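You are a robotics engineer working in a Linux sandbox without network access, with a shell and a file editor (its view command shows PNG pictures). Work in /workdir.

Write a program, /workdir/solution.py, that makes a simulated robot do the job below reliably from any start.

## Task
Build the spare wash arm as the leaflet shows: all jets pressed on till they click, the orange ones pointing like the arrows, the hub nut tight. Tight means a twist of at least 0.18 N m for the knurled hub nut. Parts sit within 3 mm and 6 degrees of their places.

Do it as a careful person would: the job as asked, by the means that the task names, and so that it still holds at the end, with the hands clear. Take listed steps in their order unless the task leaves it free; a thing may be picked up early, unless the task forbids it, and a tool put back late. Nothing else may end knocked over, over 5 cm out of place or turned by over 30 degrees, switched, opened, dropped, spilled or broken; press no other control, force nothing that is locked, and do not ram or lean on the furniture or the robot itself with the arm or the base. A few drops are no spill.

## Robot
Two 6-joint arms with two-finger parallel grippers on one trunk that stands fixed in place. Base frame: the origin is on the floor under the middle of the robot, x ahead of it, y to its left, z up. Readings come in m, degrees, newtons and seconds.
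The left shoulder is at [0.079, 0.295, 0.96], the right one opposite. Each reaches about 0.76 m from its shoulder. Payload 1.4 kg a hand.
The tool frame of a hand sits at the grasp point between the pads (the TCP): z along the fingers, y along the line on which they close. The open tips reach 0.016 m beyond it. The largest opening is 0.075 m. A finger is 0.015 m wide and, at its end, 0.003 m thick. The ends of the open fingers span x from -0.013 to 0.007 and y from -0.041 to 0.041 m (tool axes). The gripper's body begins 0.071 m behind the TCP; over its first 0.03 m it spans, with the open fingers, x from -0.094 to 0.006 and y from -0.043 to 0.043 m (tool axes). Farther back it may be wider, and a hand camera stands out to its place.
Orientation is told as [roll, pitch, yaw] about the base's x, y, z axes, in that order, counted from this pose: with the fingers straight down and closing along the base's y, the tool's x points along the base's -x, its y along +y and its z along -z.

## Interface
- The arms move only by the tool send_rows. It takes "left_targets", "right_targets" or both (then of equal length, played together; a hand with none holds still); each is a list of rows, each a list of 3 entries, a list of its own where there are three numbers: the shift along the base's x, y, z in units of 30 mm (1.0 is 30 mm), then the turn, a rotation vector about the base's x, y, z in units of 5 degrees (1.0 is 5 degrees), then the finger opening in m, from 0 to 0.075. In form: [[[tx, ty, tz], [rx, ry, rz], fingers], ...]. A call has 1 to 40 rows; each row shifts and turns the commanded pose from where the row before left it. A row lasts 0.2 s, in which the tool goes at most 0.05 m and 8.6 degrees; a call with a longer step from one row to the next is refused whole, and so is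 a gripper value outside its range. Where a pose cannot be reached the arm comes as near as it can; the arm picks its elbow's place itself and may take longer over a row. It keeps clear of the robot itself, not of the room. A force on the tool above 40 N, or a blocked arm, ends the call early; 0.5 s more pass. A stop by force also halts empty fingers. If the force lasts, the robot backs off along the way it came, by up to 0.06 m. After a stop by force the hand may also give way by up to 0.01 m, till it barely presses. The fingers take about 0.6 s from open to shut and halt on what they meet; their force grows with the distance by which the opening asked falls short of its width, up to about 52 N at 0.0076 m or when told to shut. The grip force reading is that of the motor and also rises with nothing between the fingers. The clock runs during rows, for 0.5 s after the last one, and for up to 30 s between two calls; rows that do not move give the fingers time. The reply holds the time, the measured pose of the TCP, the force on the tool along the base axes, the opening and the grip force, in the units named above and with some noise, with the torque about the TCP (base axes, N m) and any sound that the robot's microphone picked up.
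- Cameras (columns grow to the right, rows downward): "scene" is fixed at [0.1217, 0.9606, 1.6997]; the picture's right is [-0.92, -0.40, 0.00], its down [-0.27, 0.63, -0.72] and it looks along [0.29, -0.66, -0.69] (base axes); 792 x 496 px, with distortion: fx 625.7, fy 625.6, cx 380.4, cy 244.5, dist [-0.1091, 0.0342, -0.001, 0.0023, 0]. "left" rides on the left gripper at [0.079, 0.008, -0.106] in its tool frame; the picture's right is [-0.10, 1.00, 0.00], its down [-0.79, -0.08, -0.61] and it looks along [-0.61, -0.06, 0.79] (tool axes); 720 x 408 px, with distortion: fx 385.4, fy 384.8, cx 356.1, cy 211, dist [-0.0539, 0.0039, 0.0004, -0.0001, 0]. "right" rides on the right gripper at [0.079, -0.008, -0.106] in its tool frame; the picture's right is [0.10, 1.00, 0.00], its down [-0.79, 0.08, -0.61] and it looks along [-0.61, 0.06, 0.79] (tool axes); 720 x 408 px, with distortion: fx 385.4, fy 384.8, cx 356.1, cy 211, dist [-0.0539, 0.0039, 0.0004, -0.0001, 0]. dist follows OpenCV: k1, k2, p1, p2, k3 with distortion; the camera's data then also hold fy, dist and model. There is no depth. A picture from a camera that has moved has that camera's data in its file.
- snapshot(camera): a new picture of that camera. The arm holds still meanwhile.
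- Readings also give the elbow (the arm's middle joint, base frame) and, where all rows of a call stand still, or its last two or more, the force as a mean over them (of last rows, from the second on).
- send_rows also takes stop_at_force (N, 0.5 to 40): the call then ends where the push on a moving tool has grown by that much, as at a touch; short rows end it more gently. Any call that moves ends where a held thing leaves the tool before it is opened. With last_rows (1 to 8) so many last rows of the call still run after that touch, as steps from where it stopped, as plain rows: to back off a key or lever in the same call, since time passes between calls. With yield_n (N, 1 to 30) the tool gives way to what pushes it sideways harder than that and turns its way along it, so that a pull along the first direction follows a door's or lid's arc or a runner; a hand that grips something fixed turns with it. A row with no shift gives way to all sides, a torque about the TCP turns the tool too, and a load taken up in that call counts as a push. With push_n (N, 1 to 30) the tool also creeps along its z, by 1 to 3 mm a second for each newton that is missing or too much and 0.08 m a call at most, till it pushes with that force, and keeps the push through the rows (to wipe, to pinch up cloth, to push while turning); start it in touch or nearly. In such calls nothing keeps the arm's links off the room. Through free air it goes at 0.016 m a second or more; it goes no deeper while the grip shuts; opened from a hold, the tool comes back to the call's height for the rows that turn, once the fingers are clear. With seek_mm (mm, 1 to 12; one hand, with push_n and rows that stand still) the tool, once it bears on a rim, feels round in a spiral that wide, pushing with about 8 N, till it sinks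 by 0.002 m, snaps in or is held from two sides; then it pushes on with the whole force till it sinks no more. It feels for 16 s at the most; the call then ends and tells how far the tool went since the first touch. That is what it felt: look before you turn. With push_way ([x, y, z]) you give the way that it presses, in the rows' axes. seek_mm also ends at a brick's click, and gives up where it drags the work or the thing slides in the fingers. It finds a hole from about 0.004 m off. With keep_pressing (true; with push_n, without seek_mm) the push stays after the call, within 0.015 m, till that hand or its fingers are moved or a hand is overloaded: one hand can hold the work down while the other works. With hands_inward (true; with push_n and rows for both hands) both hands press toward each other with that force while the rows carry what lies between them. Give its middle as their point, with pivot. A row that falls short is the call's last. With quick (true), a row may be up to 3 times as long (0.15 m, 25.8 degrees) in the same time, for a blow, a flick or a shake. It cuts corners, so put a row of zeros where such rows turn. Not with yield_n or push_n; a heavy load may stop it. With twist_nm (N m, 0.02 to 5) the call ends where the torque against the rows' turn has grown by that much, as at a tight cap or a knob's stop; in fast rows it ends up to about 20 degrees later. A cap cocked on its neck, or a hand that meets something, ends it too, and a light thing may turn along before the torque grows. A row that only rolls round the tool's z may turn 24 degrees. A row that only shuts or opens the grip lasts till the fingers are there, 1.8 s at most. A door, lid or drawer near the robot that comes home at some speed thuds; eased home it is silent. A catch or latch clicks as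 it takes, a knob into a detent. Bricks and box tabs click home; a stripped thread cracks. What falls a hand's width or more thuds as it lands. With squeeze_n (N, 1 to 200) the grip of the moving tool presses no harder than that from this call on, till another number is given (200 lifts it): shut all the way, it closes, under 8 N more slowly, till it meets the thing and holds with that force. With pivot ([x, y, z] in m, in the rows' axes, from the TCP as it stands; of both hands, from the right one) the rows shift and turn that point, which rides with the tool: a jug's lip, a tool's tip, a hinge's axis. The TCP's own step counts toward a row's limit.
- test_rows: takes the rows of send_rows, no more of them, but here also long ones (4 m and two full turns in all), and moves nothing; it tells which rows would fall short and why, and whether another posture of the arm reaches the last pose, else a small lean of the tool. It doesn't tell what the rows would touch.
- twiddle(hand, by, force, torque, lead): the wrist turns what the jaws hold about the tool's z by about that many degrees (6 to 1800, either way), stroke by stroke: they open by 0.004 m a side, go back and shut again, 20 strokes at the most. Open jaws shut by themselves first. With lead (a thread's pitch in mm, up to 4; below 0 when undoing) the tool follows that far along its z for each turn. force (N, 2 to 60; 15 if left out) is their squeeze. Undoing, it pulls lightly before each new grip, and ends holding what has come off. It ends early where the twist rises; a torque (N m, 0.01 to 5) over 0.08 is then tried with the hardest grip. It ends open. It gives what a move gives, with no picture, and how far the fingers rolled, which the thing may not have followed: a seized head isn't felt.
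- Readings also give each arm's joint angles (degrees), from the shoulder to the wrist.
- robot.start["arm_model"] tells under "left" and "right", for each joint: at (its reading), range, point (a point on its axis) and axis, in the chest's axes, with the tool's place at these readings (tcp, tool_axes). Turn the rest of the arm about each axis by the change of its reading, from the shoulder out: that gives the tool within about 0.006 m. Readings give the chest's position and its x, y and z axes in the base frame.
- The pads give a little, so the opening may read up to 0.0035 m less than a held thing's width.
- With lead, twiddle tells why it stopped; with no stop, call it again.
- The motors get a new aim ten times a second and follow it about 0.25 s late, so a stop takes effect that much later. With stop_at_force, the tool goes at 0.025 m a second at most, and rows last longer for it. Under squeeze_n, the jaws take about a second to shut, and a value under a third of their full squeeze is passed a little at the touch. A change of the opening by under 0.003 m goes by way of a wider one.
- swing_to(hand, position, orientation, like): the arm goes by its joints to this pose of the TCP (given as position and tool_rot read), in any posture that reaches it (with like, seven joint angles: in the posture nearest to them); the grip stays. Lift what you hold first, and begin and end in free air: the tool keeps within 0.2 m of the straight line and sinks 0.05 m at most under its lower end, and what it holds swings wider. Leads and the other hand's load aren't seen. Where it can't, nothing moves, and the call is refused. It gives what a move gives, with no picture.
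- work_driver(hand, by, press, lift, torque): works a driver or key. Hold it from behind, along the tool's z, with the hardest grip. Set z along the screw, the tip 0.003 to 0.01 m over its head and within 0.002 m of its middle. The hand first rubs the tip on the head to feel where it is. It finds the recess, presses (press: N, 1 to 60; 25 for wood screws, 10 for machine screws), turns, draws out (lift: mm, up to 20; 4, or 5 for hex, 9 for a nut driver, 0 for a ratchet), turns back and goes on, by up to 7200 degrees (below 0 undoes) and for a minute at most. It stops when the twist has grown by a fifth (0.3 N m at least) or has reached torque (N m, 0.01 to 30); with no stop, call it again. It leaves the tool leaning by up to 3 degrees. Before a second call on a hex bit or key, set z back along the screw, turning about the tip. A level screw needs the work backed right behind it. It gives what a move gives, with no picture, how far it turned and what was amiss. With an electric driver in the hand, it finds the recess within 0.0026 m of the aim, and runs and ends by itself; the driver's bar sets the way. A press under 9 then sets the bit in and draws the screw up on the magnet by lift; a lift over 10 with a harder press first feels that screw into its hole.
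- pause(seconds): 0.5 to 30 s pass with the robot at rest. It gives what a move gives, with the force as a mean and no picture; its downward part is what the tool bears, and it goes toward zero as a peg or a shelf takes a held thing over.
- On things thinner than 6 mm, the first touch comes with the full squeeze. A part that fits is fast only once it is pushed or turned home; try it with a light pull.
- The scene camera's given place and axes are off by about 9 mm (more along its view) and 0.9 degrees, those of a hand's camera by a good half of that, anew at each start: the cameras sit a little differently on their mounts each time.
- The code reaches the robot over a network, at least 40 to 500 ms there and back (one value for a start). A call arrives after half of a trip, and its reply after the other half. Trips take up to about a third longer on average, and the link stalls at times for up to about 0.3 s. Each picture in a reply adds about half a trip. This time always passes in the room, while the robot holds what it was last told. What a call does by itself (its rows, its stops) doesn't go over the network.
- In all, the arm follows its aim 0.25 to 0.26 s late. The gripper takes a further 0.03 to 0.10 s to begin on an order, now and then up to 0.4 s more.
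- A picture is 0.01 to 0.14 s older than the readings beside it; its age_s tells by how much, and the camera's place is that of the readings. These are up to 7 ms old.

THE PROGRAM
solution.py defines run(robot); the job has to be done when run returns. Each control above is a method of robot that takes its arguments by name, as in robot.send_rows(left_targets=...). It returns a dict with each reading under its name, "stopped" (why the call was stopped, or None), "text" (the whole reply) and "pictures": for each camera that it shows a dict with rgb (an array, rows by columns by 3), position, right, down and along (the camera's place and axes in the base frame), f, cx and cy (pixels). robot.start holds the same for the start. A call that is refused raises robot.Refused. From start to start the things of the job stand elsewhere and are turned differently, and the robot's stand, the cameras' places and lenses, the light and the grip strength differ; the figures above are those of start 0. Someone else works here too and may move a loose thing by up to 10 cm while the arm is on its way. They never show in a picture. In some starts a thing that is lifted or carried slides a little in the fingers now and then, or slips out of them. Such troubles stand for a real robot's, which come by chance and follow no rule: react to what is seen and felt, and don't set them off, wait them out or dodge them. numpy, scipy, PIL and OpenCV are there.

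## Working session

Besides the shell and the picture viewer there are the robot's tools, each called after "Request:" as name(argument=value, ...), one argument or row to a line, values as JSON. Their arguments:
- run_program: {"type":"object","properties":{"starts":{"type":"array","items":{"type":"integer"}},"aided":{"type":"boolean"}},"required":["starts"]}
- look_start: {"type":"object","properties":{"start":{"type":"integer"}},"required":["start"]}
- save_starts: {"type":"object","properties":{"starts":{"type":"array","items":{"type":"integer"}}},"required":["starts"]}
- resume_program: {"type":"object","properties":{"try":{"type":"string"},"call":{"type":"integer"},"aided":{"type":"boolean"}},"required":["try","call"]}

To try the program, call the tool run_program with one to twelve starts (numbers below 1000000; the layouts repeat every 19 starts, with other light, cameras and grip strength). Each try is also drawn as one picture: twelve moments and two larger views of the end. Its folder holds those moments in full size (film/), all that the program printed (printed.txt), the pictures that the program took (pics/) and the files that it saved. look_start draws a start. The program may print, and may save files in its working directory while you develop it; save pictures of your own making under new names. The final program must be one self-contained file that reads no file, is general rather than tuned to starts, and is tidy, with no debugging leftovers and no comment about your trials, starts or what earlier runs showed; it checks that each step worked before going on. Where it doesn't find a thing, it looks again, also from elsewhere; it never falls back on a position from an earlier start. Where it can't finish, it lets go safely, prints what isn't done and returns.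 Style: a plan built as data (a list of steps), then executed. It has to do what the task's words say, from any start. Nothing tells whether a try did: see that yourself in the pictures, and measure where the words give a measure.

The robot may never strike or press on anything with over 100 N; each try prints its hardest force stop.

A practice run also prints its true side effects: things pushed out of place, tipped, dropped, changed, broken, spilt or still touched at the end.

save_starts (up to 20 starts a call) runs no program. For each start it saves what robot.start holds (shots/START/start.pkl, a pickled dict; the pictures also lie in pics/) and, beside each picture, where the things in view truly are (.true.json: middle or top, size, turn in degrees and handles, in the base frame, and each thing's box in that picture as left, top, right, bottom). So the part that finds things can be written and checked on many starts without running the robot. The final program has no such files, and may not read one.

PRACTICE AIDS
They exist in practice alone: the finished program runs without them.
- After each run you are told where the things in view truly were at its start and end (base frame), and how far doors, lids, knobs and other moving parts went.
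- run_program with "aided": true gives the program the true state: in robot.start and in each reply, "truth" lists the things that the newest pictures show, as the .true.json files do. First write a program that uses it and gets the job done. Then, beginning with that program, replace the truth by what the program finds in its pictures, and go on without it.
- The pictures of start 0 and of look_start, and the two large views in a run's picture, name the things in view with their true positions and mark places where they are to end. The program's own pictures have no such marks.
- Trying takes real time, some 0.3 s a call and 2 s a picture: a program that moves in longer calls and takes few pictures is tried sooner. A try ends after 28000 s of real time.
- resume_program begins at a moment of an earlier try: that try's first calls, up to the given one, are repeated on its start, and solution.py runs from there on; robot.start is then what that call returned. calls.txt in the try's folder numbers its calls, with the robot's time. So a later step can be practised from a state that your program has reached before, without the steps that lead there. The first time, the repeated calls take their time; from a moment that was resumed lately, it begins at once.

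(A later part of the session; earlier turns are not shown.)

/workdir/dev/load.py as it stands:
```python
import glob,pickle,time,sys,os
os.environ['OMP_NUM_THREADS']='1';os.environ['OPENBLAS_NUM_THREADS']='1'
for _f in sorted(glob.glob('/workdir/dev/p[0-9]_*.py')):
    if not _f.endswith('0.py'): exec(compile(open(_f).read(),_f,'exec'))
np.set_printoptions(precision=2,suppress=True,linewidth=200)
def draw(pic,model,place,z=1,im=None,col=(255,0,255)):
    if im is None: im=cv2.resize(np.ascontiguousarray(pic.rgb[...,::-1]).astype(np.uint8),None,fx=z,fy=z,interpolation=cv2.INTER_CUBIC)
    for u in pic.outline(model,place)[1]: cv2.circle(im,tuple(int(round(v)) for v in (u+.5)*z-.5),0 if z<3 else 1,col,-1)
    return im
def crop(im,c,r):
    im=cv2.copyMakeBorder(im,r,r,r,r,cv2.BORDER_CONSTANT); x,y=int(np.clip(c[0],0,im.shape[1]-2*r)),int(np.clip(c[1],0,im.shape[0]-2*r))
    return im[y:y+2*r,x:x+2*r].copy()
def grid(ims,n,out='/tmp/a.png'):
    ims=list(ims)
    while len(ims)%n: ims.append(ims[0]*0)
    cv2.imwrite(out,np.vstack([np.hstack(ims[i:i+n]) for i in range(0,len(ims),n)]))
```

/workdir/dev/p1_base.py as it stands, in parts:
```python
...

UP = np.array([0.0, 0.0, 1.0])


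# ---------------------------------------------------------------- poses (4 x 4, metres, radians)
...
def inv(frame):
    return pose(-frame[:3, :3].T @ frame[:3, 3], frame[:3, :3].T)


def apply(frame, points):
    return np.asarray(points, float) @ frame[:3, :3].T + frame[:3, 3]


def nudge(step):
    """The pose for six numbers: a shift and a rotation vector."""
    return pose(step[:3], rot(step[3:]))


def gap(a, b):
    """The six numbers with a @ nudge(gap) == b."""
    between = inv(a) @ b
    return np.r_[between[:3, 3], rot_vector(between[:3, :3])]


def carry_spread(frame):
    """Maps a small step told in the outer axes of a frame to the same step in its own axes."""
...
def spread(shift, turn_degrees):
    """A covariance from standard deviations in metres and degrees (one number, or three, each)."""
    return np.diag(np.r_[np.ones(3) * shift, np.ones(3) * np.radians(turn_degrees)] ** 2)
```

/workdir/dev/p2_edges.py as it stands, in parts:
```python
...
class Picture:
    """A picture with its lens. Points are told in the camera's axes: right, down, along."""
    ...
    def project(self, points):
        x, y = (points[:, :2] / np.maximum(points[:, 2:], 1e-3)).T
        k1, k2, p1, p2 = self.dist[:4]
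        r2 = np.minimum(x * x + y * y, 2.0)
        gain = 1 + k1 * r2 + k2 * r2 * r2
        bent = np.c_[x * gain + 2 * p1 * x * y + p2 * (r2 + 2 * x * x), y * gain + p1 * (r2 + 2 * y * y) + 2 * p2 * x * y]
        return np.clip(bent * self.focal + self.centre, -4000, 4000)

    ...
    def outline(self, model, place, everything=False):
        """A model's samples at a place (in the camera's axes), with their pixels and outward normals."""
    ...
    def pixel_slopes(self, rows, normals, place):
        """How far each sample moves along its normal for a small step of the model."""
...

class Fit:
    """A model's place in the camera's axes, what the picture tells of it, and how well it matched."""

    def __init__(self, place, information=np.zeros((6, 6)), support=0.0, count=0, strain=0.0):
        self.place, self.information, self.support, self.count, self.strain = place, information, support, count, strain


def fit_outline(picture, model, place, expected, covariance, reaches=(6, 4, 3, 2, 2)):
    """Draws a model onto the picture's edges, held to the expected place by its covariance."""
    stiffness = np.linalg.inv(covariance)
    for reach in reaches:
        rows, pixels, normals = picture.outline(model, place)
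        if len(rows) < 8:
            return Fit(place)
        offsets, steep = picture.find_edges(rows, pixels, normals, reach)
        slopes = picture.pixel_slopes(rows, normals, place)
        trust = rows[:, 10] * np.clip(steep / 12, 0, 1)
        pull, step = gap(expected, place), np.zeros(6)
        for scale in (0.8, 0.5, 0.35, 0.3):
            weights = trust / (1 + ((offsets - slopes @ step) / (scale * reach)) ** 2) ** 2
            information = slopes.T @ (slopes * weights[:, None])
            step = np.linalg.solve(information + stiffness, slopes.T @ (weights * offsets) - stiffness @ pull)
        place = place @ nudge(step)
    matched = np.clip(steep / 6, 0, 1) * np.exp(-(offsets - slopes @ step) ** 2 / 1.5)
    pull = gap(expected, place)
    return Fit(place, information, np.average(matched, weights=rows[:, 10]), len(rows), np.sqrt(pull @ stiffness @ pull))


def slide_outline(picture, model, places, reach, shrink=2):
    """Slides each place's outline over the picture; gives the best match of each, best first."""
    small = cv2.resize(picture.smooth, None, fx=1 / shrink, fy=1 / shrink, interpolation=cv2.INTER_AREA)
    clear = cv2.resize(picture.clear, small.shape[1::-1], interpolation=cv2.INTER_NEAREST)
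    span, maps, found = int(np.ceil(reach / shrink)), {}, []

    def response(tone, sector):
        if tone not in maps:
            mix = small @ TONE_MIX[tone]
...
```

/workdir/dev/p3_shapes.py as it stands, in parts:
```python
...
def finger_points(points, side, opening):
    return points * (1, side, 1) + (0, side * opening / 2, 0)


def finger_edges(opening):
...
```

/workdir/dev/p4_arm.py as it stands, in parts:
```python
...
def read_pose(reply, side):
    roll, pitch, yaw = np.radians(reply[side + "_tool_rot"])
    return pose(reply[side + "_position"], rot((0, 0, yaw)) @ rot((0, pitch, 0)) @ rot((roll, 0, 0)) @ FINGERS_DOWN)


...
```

```bash
cd /workdir; cat dev/lib.py; cat dev/t9b.py; cat dev/t10.py; cat dev/t11.py; ls runs/004_start4 | head; ls runs/004_start4/pics | head -5; ls shots/0 shots/0/pics; cat shots/0/pics/000_scene.true.json | head -80
```

```text
from kin import *
import pickle
class Bot:
    def __init__(s,robot):
        s.r=robot; s.last=robot.start; s.g={h:robot.start[h+'_grip_width'] for h in('left','right')}
        s.kin={h:Kin(robot.start,h) for h in('left','right')}
        s.cmd={h:s.pose(h) for h in s.g}; s.log=[]; s.quiet=False
    def pose(s,h): return np.array(s.last[h+'_position']),rpy(s.last[h+'_tool_rot'])
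    def q(s,h): return np.radians(s.last[h+'_joint angles'])[J]
    def show(s,h,tag=''):
        r=s.last
        if s.quiet and not r['stopped']: return
        print(tag,h,r[h+'_position'],r[h+'_tool_rot'],'F',r[h+'_ft_force'],'T',r[h+'_wrist_torque'],'g',r[h+'_grip_width'],r[h+'_finger_force'],r['time_s'])
        ex=[l for l in r['text'].split('\n') if not l.startswith(('left','right','chest','time_s'))]
        if ex: print('    ',ex)
    def rel(s,h,d,w=(0,0,0),g=None,step=0.03,n=None,tag='',**kw):
        d=np.array(d,float);w=np.array(w,float)
        if g is not None: s.g[h]=g
        n=n or int(max(1,np.ceil(np.linalg.norm(d)/step),np.ceil(np.linalg.norm(w)/7)))
        s.last=s.r.send_rows(**{h+'_targets':[[list(d/n/0.03),list(w/n/5),min(0.075,s.g[h])]]*n},**kw)
        s.cmd[h]=(s.cmd[h][0]+d,rotv(np.radians(w))@s.cmd[h][1])
        if s.last['stopped']: s.cmd[h]=s.pose(h)
        s.log.append(dict(kind='move',h=h,tag=tag,cmd=s.cmd[h],r={k:v for k,v in s.last.items() if k not in('pictures','truth')}))
        s.show(h,tag); return s.last
    def go(s,h,p,R,g=None,**kw):
        p=np.array(p,float)
        q,e=s.kin[h].ik(p,R)
        if e>1e-3: print('UNREACHABLE',p,e); return
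        a,B=s.cmd[h]
        return s.rel(h,p-a,np.degrees(logR(R@B.T)),g,**kw)
    def snap(s,c,tag=''):
        r=s.r.snapshot(camera=c); 
        if 'truth' in r: s.truth=r['truth']
        s.log.append(dict(kind='pic',h=c,tag=tag,pic=r['pictures'][c],truth=r.get('truth'),r={k:v for k,v in s.last.items() if k not in('pictures','truth')}))
        return r
    def save(s):
        pickle.dump(dict(log=s.log,start={k:v for k,v in s.r.start.items()}),open('log.pkl','wb'))
import sys; sys.path.insert(0,'/workdir/dev')
from t5 import *
from kin import rpy
np.set_printoptions(precision=1,suppress=True,linewidth=200)
F=dict(xf=0.0052,zt=0.0145,t=0.0023,k=0.007,zk=-0.014,u=0.02,xr=-0.0045,x1=-0.016,x2=-0.036,y0=0.0,xk=0.0052,k2=0.007,zk2=-0.014,u2=0.02,x12=-0.016,x22=-0.036)
def frows(F,g):
    R=[]
    F0=F
    for s in(1,-1):
        F=dict(F0,xu=F0['xk'])
        if s<0: F.update(k=F['k2'],zk=F['zk2'],u=F['u2'],x1=F['x12'],x2=F['x22'])
        A=(F['xf'],F['y0'],F['zt']);B=(F['xf'],F['t'],F['zt']);K=(F['xk'],F['k'],F['zk']);U=(F['xu'],F['u'],-0.042);C=(F['xr'],F['y0'],F['zt']);D=(F['x1'],F['y0'],-0.002);E=(F['x2'],F['y0'],-0.030)
        for a,b,out,n,w in((A,B,(0,0,1),3,3),(B,K,(0,1,0),16,1),(K,U,(0,1,0),16,1),(A,C,(0,-1,0),6,1),(C,D,(0,-1,0),10,1),(D,E,(0,-1,0),14,1)):
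            a=np.array(a)*(1,s,1)+(0,s*g/2,0);b=np.array(b)*(1,s,1)+(0,s*g/2,0)
            f=(np.arange(n)+1)/(n+1) if n>3 else np.array([.4,.5,.6])
            R.append(edge(a+np.outer(f,b-a),np.array(out)*(1,s,1),unit(b-a),'dark',w))
    return np.vstack(R)
S=[]
def add(st,h,p,g,name):
    M=inv(pose(st[h+'_position'],rpy(st[h+'_tool_rot'])))@Picture(st['pictures'][h]).told
    pic=Picture(p); exp=inv(M); m=lambda e:frows(F,g)
    c=slide_outline(pic,m,[pose((0,0,dz))@exp for dz in(-.008,-.004,0,.004,.008)],40)[:2]
    f=max([fit_outline(pic,m,x,exp,spread(0.005,0.7)) for x in c],key=lambda f:f.support)
    S.append(dict(pic=pic,exp=exp,place=f.place,g=g,name=name,M=M))
for run in ('004_start4','004_start15','004_start9'):
    D=pickle.load(open(f'/workdir/runs/{run}/log.pkl','rb'))
    for e in D['log']:
        if e['kind']=='pic' and e['tag']=='fing' and e['r'][e['h']+'_grip_width']>0.03: add(D['start'],e['h'],e['pic'],e['r'][e['h']+'_grip_width'],run+e['h'])
for k in range(19):
    st=pickle.load(open(f'/workdir/shots/{k}/start.pkl','rb'))
    for h in('left','right'): add(st,h,st['pictures'][h],st[h+'_grip_width'],f'{k}{h}')

names=list(F)
groups={}
for s in S: groups.setdefault(s['name'],[]).append(s)
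for it in range(10):
    reach=max(2,5-it); Hs=np.eye(len(names))/0.005**2; bs=np.zeros(len(names)); keep=[]
    for name,GG in groups.items():
        s0=GG[0];A=carry_spread(s0['exp']);P=np.linalg.inv(A@spread(0.005,0.35)@A.T); place=s0['place']
        for inner in range(2):
          Hpp=P.copy();Hps=0;Hss=0;bp=-P@gap(s0['exp'],place);bb=0;rms=[]
          for s in GG:
            pic=s['pic'];r0=frows(F,s['g'])
            rows,px,n=pic.outline(lambda e:r0,place,True)
            off,st=pic.find_edges(rows,px,n,reach); Jp=pic.pixel_slopes(rows,n,place)
            w=rows[:,10]*np.clip(st/12,0,1)/(1+(off/(0.5*reach))**2)**2*(3 if len(GG)>1 else 1)
            Js=np.array([(Jp[:,:3]*(frows({**F,k:F[k]+1e-5},s['g'])[:,:3]-rows[:,:3])/1e-5).sum(1) for k in names]).T
            Hpp+=Jp.T@(Jp*w[:,None]);Hps=Hps+Jp.T@(Js*w[:,None]);Hss=Hss+Js.T@(Js*w[:,None]);bp+=Jp.T@(w*off);bb=bb+Js.T@(w*off);rms.append(np.sqrt(np.average(off**2,weights=w)))
          place=place@nudge(np.linalg.solve(Hpp,bp))
        for s in GG: s['place']=place
        Hs+=Hss-Hps.T@np.linalg.solve(Hpp,Hps); bs+=bb-Hps.T@np.linalg.solve(Hpp,bp); keep+=rms
    for k,v in zip(names,np.linalg.solve(Hs,bs)): F[k]+=v
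print(np.mean(keep),{k:round(float(F[k])*1e3,2) for k in names})
for s in S:
    A=carry_spread(s['exp']);f=fit_outline(s['pic'],lambda e:frows(F,s['g']),s['place'],s['exp'],A@spread(0.005,0.35)@A.T,(3,2,2)); s['place']=f.place;s['sup']=f.support
for s in S[:18]:
    T=inv(s['place']); print(s['name'],round(s['g'],3),round(s['sup'],2),(T[:3,3]-s['M'][:3,3])*1e3,np.degrees(rot_vector(T[:3,:3]@s['M'][:3,:3].T)),'tip',(apply(s['M'],apply(s['place'],[0,0,0.014]))-[0,0,0.014])*1e3)
E=np.array([(apply(s['M'],apply(s['place'],[0,0,0.014]))-[0,0,0.014])*1e3 for s in S[18:] if s['sup']>.6]);print(E.mean(0),E.std(0),np.abs(E).max(0),min(s['sup'] for s in S))
import sys; sys.path.insert(0,'/workdir/dev')
from t5 import *
ims=[]
for k in range(19):
    st=pickle.load(open(f'/workdir/shots/{k}/start.pkl','rb')); pic=Picture(st['pictures']['scene'])
    xs=np.arange(1.2,0.1,-0.005);ys=np.arange(0.8,-1.0,-0.005)
    X,Y=np.meshgrid(xs,ys,indexing='ij');P=np.c_[X.ravel(),Y.ravel(),np.full(X.size,0.74)]
    u=pic.project(apply(inv(pic.told),P)).reshape(X.shape+(2,)).astype(np.float32)
    im=cv2.remap(pic.rgb[...,::-1].astype(np.uint8),u[...,0],u[...,1],cv2.INTER_LINEAR)
    for y in(0,-0.5,-0.7): c=int((0.8-y)/0.005); cv2.line(im,(c,0),(c,400),(255,0,255) if y else (0,255,255))
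    for x in(0.3,0.8): c=int((1.2-x)/0.005); cv2.line(im,(0,c),(400,c),(255,0,255))
    cv2.putText(im,str(k),(3,14),0,0.5,(0,255,255)); ims.append(im)
ims.append(ims[0]*0)
cv2.imwrite('/tmp/a.png',np.vstack([np.hstack(ims[i:i+4]) for i in range(0,20,4)]))
exec(open('/workdir/dev/load.py').read())
S=pickle.load(open('/tmp/S2.pkl','rb'))
K={'round jet':ROUND_JET,'drive jet':DRIVE_JET,'slip ring':SLIP_RING,'bearing collar':COLLAR,'hub seal':SEAL,'knurled hub nut':NUT}
st=pickle.load(open('/workdir/shots/0/start.pkl','rb'))
for h in('left','right'):
    L=Linkage(st,h)
    for q in ([10,40,70,40,80,60],[-30,60,40,70,120,-100]):
        T,_=L.forward(np.radians(q)); print(np.degrees(L.inverse(T)[0]),np.degrees(L.inverse(np.array([T,T]))[1]))
ims={k:[] for k in K};O={k:[] for k in K}
TR={run:pickle.load(open(f'/workdir/runs/{run}/log.pkl','rb'))['start']['truth'] for run in('004_start4','004_start15','004_start9')}
for s in S:
    if s['tag']!='cal' or s['fit'].support<0.75: continue
    pic=s['pic'];pic.smooth=cv2.GaussianBlur(pic.rgb.astype(np.float32),(0,0),0.6)
    f=fit_outline(pic,lambda e:wash_edges(e,1,[]),s['place'],s['place'],spread(0.002,0.1),(3,2,2))
    cam=s['W']@inv(f.place)
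    for t in TR[s['run']]:
        if t['name'] not in K or t['tilt']: continue
        k=K[t['name']]; P=flat_pose(*t['centre'][:2],t['foot_top_z'][0],np.radians(t['yaw']))
        best=None
        exp=inv(cam)@P; u=pic.project(apply(exp,[(0,0,0.008)]))[0]
        if exp[2,3]>0.25 or not(50<u[0]<670 and 45<u[1]<150): continue
        for a in((np.pi/2,-np.pi/2) if k is DRIVE_JET else (0,)):
            e=exp@flat_pose(0,0,0,a); m=partial(part_edges,k)
            if k is DRIVE_JET: e=e@pose((-0.0055,0,0))
            g=fit_outline(pic,m,slide_outline(pic,m,[e],16,1)[0],e,spread((0.006,0.006,0.0005),(0.3,0.3,3)))
            if best is None or g.support>best[0].support: best=(g,a,e)
        O[t['name']].append(dict(pic=pic,place=best[0].place,exp=best[2],a=best[1],sup=best[0].support))
        if len(ims[t['name']])<6: ims[t['name']].append(crop(draw(pic,m,best[0].place,3),u*3,120 if k.bore==0 else 240)[::1 if k.bore==0 else 2,::1 if k.bore==0 else 2] if 0 else cv2.resize(crop(draw(pic,m,best[0].place,3),u*3,110 if k.bore==0 else 200),(250,250),interpolation=cv2.INTER_AREA))
for k in O: print(k,len(O[k]),np.mean([o['sup'] for o in O[k]]),set(o['a'] for o in O[k]),np.mean([gap(o['exp'],o['place'])[:3]*1e3 for o in O[k]],0))
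grid([i for k in ims for i in (ims[k]+[np.zeros((250,250,3),np.uint8)]*6)[:6]],6)
for k in O:
    for o in O[k]: o['pic'].smooth=None
pickle.dump(O,open('/tmp/O.pkl','wb'))
calls.txt
film
film.png
log.pkl
pics
printed.txt
solution.py
000_left.json
000_left.png
000_right.json
000_right.png
000_scene.json
shots/0:
pics
start.pkl

shots/0/pics:
000_left.json
000_left.png
000_left.true.json
000_right.json
000_right.png
000_right.true.json
000_scene.json
000_scene.png
000_scene.true.json
{"time_s": 0.0, "things": [{"name": "drive jet", "centre": [0.38, 0.007, 0.756], "size": [0.019, 0.03, 0.016], "yaw": -131.0, "tilt": 0, "foot_top_z": [0.748, 0.764], "box": [442, 235, 448, 246]}, {"name": "slip ring", "centre": [0.548, 0.339, 0.75], "size": [0.04, 0.04, 0.008], "yaw": 109.0, "tilt": 17, "foot_top_z": [0.738, 0.761], "box": [292, 322, 313, 343]}, {"name": "bearing collar", "centre": [0.537, 0.422, 0.746], "size": [0.052, 0.052, 0.012], "yaw": 105.0, "tilt": 0, "foot_top_z": [0.74, 0.752], "box": [272, 356, 301, 383]}, {"name": "hub seal", "centre": [0.46, 0.04, 0.752], "size": [0.037, 0.037, 0.008], "yaw": -99.0, "tilt": 0, "foot_top_z": [0.748, 0.756], "box": [395, 238, 410, 250]}, {"name": "round jet", "centre": [0.494, 0.22, 0.756], "size": [0.019, 0.019, 0.016], "yaw": 46.0, "tilt": 0, "foot_top_z": [0.748, 0.764], "box": [349, 289, 358, 302]}, {"name": "round jet", "centre": [0.382, 0.287, 0.756], "size": [0.019, 0.019, 0.016], "yaw": 94.0, "tilt": 0, "foot_top_z": [0.748, 0.764], "box": [387, 332, 398, 344]}, {"name": "round jet", "centre": [0.498, -0.049, 0.756], "size": [0.019, 0.019, 0.016], "yaw": 63.0, "tilt": 0, "foot_top_z": [0.748, 0.764]}, {"name": "round jet", "centre": [0.362, -0.101, 0.756], "size": [0.019, 0.019, 0.016], "yaw": 6.0, "tilt": 0, "foot_top_z":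 [0.748, 0.764], "box": [462, 208, 470, 218]}, {"name": "drive jet", "centre": [0.344, 0.061, 0.754], "size": [0.019, 0.03, 0.016], "yaw": 113.0, "tilt": 32, "foot_top_z": [0.738, 0.77], "box": [445, 259, 458, 269]}, {"name": "knurled hub nut", "centre": [0.37, 0.134, 0.756], "size": [0.042, 0.042, 0.016], "yaw": -5.0, "tilt": 0, "foot_top_z": [0.748, 0.764], "box": [417, 273, 438, 293]}, {"name": "green work board", "centre": [0.53, 0.05, 0.744], "size": [0.56, 0.36, 0.008], "yaw": -90.0, "tilt": 0, "foot_top_z": [0.74, 0.748], "box": [233, 151, 486, 365]}, {"name": "spare wash arm", "centre": [0.565, 0.05, 0.778], "size": [0.4, 0.065, 0.06], "yaw": -90.0, "tilt": 0, "foot_top_z": [0.748, 0.808], "box": [309, 177, 395, 299]}]}
```

View /workdir/start0/pics/000_scene.png

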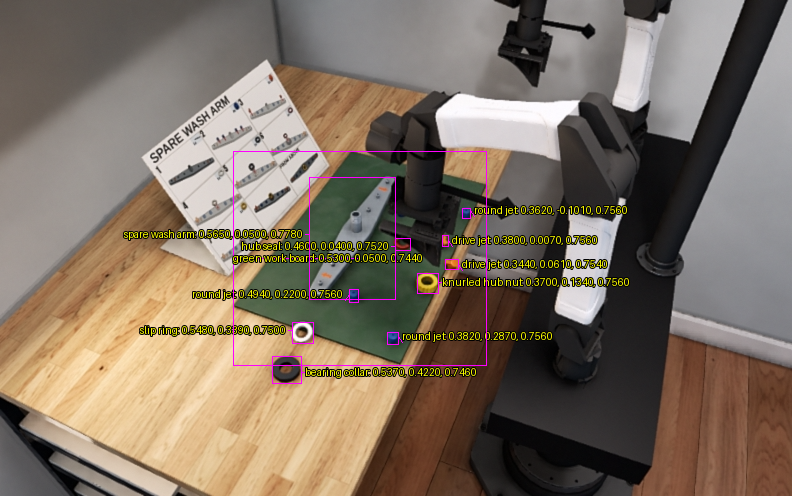

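View /workdir/start0/pics/000_left.png

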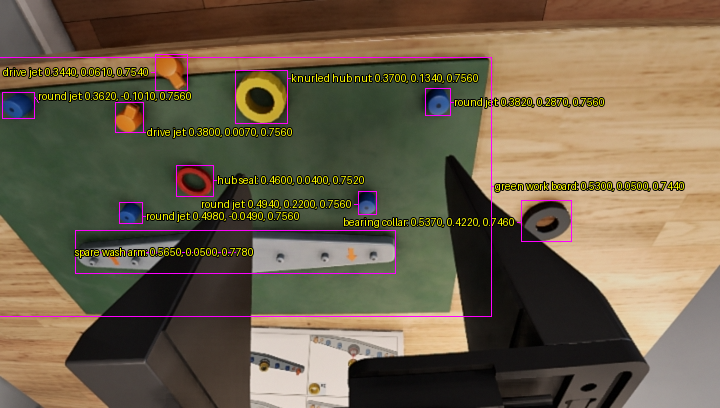

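```bash
cd /workdir; python3 - <<'EOF'
import pickle,numpy as np
D=pickle.load(open('runs/004_start4/log.pkl','rb'))
st=D['start']
print({k:(v if k not in('pictures','truth','arm_model','text') else '...') for k,v in st.items()})
print(st['text'])
p=st['pictures']['left']; print({k:v for k,v in p.items() if k!='rgb'})
print(st['arm_model']['left'])
m=[e for e in D['log'] if e['kind']=='move'][3]; print(m['r'])
EOF
cat runs/004_start4/printed.txt | head -20; head -5 runs/004_start4/calls.txt | cut -c1-300
```

```text
{'stopped': None, 'text': '...', 'time_s': 0.0, 'left_position': [0.2938, 0.1599, 1.0086], 'left_tool_rot': [-0.8, -0.4, 0.0], 'left_ft_force': [-0.7, 0.4, 0.9], 'left_wrist_torque': [0.01, 0.01, 0.0], 'left_grip_width': 0.0749, 'left_finger_force': 0.1, 'left_joint angles': [26.5, 8.1, 0.0, 89.4, 81.8, 89.5, 26.5], 'left_elbow': [0.1118, 0.2723, 1.2202], 'right_position': [0.3178, -0.0986, 0.969], 'right_tool_rot': [0.6, 0.0, 0.3], 'right_ft_force': [0.4, 0.1, -0.1], 'right_wrist_torque': [-0.01, 0.02, 0.02], 'right_grip_width': 0.0751, 'right_finger_force': 0.1, 'right_joint angles': [33.5, 19.9, 0.0, 83.7, 76.2, 89.5, 33.2], 'right_elbow': [0.1522, -0.2386, 1.2087], 'chest position': [-0.0002, 0.0, 0.96], 'chest axes': [[1.0, 0.0, 0.0], [0.0, 1.0, 0.0], [0.0, 0.0, 1.0]], 'truth': '...', 'pictures': '...', 'arm_model': '...'}
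time_s: 0.0
left_position: [0.2938, 0.1599, 1.0086]
left_tool_rot: [-0.8, -0.4, 0.0]
left_ft_force: [-0.7, 0.4, 0.9]
left_wrist_torque: [0.01, 0.01, 0.0]
left_grip_width: 0.0749
left_finger_force: 0.1
left_joint angles: [26.5, 8.1, 0.0, 89.4, 81.8, 89.5, 26.5]
left_elbow: [0.1118, 0.2723, 1.2202]
right_position: [0.3178, -0.0986, 0.969]
right_tool_rot: [0.6, 0.0, 0.3]
right_ft_force: [0.4, 0.1, -0.1]
right_wrist_torque: [-0.01, 0.02, 0.02]
right_grip_width: 0.0751
right_finger_force: 0.1
right_joint angles: [33.5, 19.9, 0.0, 83.7, 76.2, 89.5, 33.2]
right_elbow: [0.1522, -0.2386, 1.2087]
chest position: [-0.0002, 0.0, 0.96]
chest axes: [[1.0, 0.0, 0.0], [0.0, 1.0, 0.0], [0.0, 0.0, 1.0]]
{'position': array([0.2137, 0.1693, 1.1144]), 'right': array([ 0.0977,  0.9951, -0.0144]), 'down': array([ 0.782 , -0.0678,  0.6196]), 'along': array([ 0.6156, -0.0718, -0.7847]), 'f': 385.4, 'cx': 356.1, 'cy': 211.0, 'fy': 384.8, 'dist': array([-0.0539,  0.0039,  0.0004, -0.0001,  0.    ]), 'model': 'radial', 'age_s': 0.044}
{'at': [26.49, 8.11, 0.0, 89.35, 81.78, 89.49, 26.52], 'range': [[-148.0, 173.0], [-88.0, 118.0], [0.0, 0.0], [2.0, 175.0], [-88.0, 88.0], [2.0, 178.0], [-118.0, 118.0]], 'point': [[0.06, 0.3, -0.0409], [0.0779, 0.2911, 0.0], [0.0779, 0.2911, 0.0], [0.1112, 0.2744, 0.2614], [0.3356, 0.1626, 0.289], [0.3719, 0.1446, 0.2155], [0.3368, 0.1617, 0.1797]], 'axis': [[0.0, 0.0, -1.0], [0.4461, 0.895, 0.0], [0.0, 0.0, 0.0], [0.4461, 0.895, 0.0], [0.4461, 0.895, 0.0], [0.8949, -0.446, 0.013], [-0.0077, 0.0137, 0.9999]], 'slides': [False, False, False, False, False, False, False], 'tcp': [0.2938, 0.1599, 0.0484], 'tool_axes': [[-1.0, -0.0005, -0.0077], [-0.0004, 0.9999, -0.0137], [0.0077, -0.0137, -0.9999]]}
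{'stopped': None, 'text': "time_s: 8.9\nleft_position: [0.4752, 0.0885, 0.8414]\nleft_tool_rot: [-0.3, -15.6, -16.6]\nleft_ft_force: [3.1, -1.8, 0.3]\nleft_wrist_torque: [0.02, 0.02, 0.04]\nleft_grip_width: 0.0749\nleft_finger_force: 0.0\nleft_joint angles: [26.9, 43.3, 0.0, 76.1, 45.3, 92.5, 10.0]\nleft_elbow: [0.2381, 0.2098, 1.1511]\nright_position: [0.259, -0.4493, 0.9704]\nright_tool_rot: [-0.3, 0.2, -0.1]\nright_ft_force: [-1.0, 1.5, -2.2]\nright_wrist_torque: [-0.04, -0.01, -0.02]\nright_grip_width: 0.0751\nright_finger_force: 0.0\nright_joint angles: [-31.3, 2.9, 0.0, 103.9, 73.3, 90.4, -31.3]\nright_elbow: [0.0882, -0.3143, 1.2259]\nleft joints allow a turn about the tool's z of: [130.0, -110.0]\nchest position: [-0.0002, 0.0, 0.96]\nchest axes: [[1.0, 0.0, 0.0], [0.0, 1.0, 0.0], [0.0, 0.0, 1.0]]", 'time_s': 8.9, 'left_position': [0.4752, 0.0885, 0.8414], 'left_tool_rot': [-0.3, -15.6, -16.6], 'left_ft_force': [3.1, -1.8, 0.3], 'left_wrist_torque': [0.02, 0.02, 0.04], 'left_grip_width': 0.0749, 'left_finger_force': 0.0, 'left_joint angles': [26.9, 43.3, 0.0, 76.1, 45.3, 92.5, 10.0], 'left_elbow': [0.2381, 0.2098, 1.1511], 'right_position': [0.259, -0.4493, 0.9704], 'right_tool_rot': [-0.3, 0.2, -0.1], 'right_ft_force': [-1.0, 1.5, -2.2], 'right_wrist_torque': [-0.04, -0.01, -0.02], 'right_grip_width': 0.0751, 'right_finger_force': 0.0, 'right_joint angles': [-31.3, 2.9, 0.0, 103.9, 73.3, 90.4, -31.3], 'right_elbow': [0.0882, -0.3143, 1.2259], "left joints allow a turn about the tool's z of": [130.0, -110.0], 'chest position': [-0.0002, 0.0, 0.96], 'chest axes': [[1.0, 0.0, 0.0], [0.0, 1.0, 0.0], [0.0, 0.0, 1.0]]}
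1 3.1 s send_rows
2 5.5 s send_rows
3 5.7 s snapshot
4 7.4 s send_rows
5 7.8 s snapshot
```

```bash
cd /workdir/dev; python3 - <<'EOF'
s=open('p2_edges.py').read()
old=s[s.index('class Fit:'):s.index('def fit_outline')]
new='''# A model's place in the camera's axes; how firmly the picture tells it and which way the picture still tugs at it;
# the share of its outline that was found, how much outline was in view, and how far it is from where it was expected.
Fit = namedtuple("Fit", "place information tug support count strain", defaults=(None, None, 0.0, 0, 0.0))


'''
s=s.replace(old,new)
old=s[s.index('    matched = np.clip(steep / 6'):s.index('def slide_outline')]
new='''    misses, pull = offsets - slopes @ step, gap(expected, place)
    support = np.average(np.clip(steep / 6, 0, 1) * np.exp(-misses ** 2 / 1.5), weights=rows[:, 10])
    return Fit(place, information, slopes.T @ (weights * misses), support, len(rows), np.sqrt(pull @ stiffness @ pull))


'''
s=s.replace(old,new)
s+='''

def seek_outline(picture, model, expected, covariance):
    """The best fit of a model that may lie well off its expected place."""
    rows, pixels, normals = picture.outline(model, expected, everything=True)
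    if len(rows) < 8:
        return Fit(expected)
    slopes = picture.pixel_slopes(rows, normals, expected)
    doubt = np.sqrt(np.percentile(np.sum(slopes @ covariance * slopes, axis=1), 70))
    starts = [expected]
    if doubt > 2.5:
        steps = DICE.multivariate_normal(np.zeros(6), covariance, int(min(3 * doubt - 7, 150)))
        guesses = [expected] + [expected @ nudge(step) for step in steps]
        starts += slide_outline(picture, model, guesses, min(3 * doubt, 90), 2 if doubt < 15 else 3)[:1 + int(min(doubt / 6, 4))]
    fits = [fit_outline(picture, model, start, expected, covariance) for start in starts]
    return max(fits, key=lambda fit: fit.support ** 2 * fit.count / (1 + (fit.strain / 4) ** 4))
'''
open('p2_edges.py','w').write(s)
s=open('p1_base.py').read()
s=s.replace('UP = np.array([0.0, 0.0, 1.0])\n','UP = np.array([0.0, 0.0, 1.0])\nDICE = np.random.default_rng(0)\n')
open('p1_base.py','w').write(s)
EOF
cat > /workdir/dev/t12.py <<'EOF'
exec(open('/workdir/dev/load.py').read())
# check finger masks
FINGER_ROOT=np.array([(10,0,-62),(10,30,-58),(-60,0,-62),(-60,27,-62)])/1000
def mask(pic,tool,opening):
    m=np.ones(pic.rgb.shape[:2],np.uint8)
    for side in(-1,1):
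        for pts in (np.vstack([FINGER_OUTER[:2],FINGER_PAD[:3],[(-0.006,0.003,0.016),(-0.02,0.006,0)]]),np.vstack([FINGER_OUTER[1:],FINGER_PAD[2:],FINGER_ROOT])):
            px=pic.project(apply(tool,finger_points(pts,side,opening)))
            cv2.fillConvexPoly(m,cv2.convexHull(np.rint(px).astype(np.int32)),0)
    return m
ims=[]
for run in('004_start4','004_start9'):
  D=pickle.load(open(f'/workdir/runs/{run}/log.pkl','rb'));st=D['start']
  for h in('left','right'):
    M=inv(read_pose(st,h))@Picture(st['pictures'][h]).told
    E=[e for e in D['log'] if e['kind']=='pic' and e['tag']=='fing' and e['h']==h]
    pic=Picture(E[0]['pic']);exp=inv(M);A=carry_spread(exp);m=lambda e:finger_edges(0.075)
    t=time.time();f=seek_outline(pic,m,exp,A@spread(0.005,0.35)@A.T);print(f.support,f.strain,time.time()-t,inv(f.place)[:3,3]*1e3)
    for e in (E[0],E[3]):
        pic=Picture(e['pic']);g=e['r'][h+'_grip_width'];im=pic.rgb[...,::-1].astype(np.uint8).copy()
        im=np.clip(im*1.0+25,0,255).astype(np.uint8)
        c=cv2.findContours(1-mask(pic,f.place,g),cv2.RETR_LIST,cv2.CHAIN_APPROX_NONE)[0];cv2.drawContours(im,c,-1,(255,0,255),1);ims.append(im)
grid(ims,2)
EOF
python3 t12.py
```

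```text
0.9276569759654609 0.9485878168910319 0.2523477077484131 [  79.31    9.58 -105.6 ]
0.942371829819388 1.0587151829093182 0.19545793533325195 [  77.02   -7.77 -106.65]
0.91446630295794 0.8855026086421858 0.2081003189086914 [  77.08    5.68 -108.69]
0.9614406340020012 2.16755443299908 0.1947479248046875 [  88.21   -6.03 -106.99]
```

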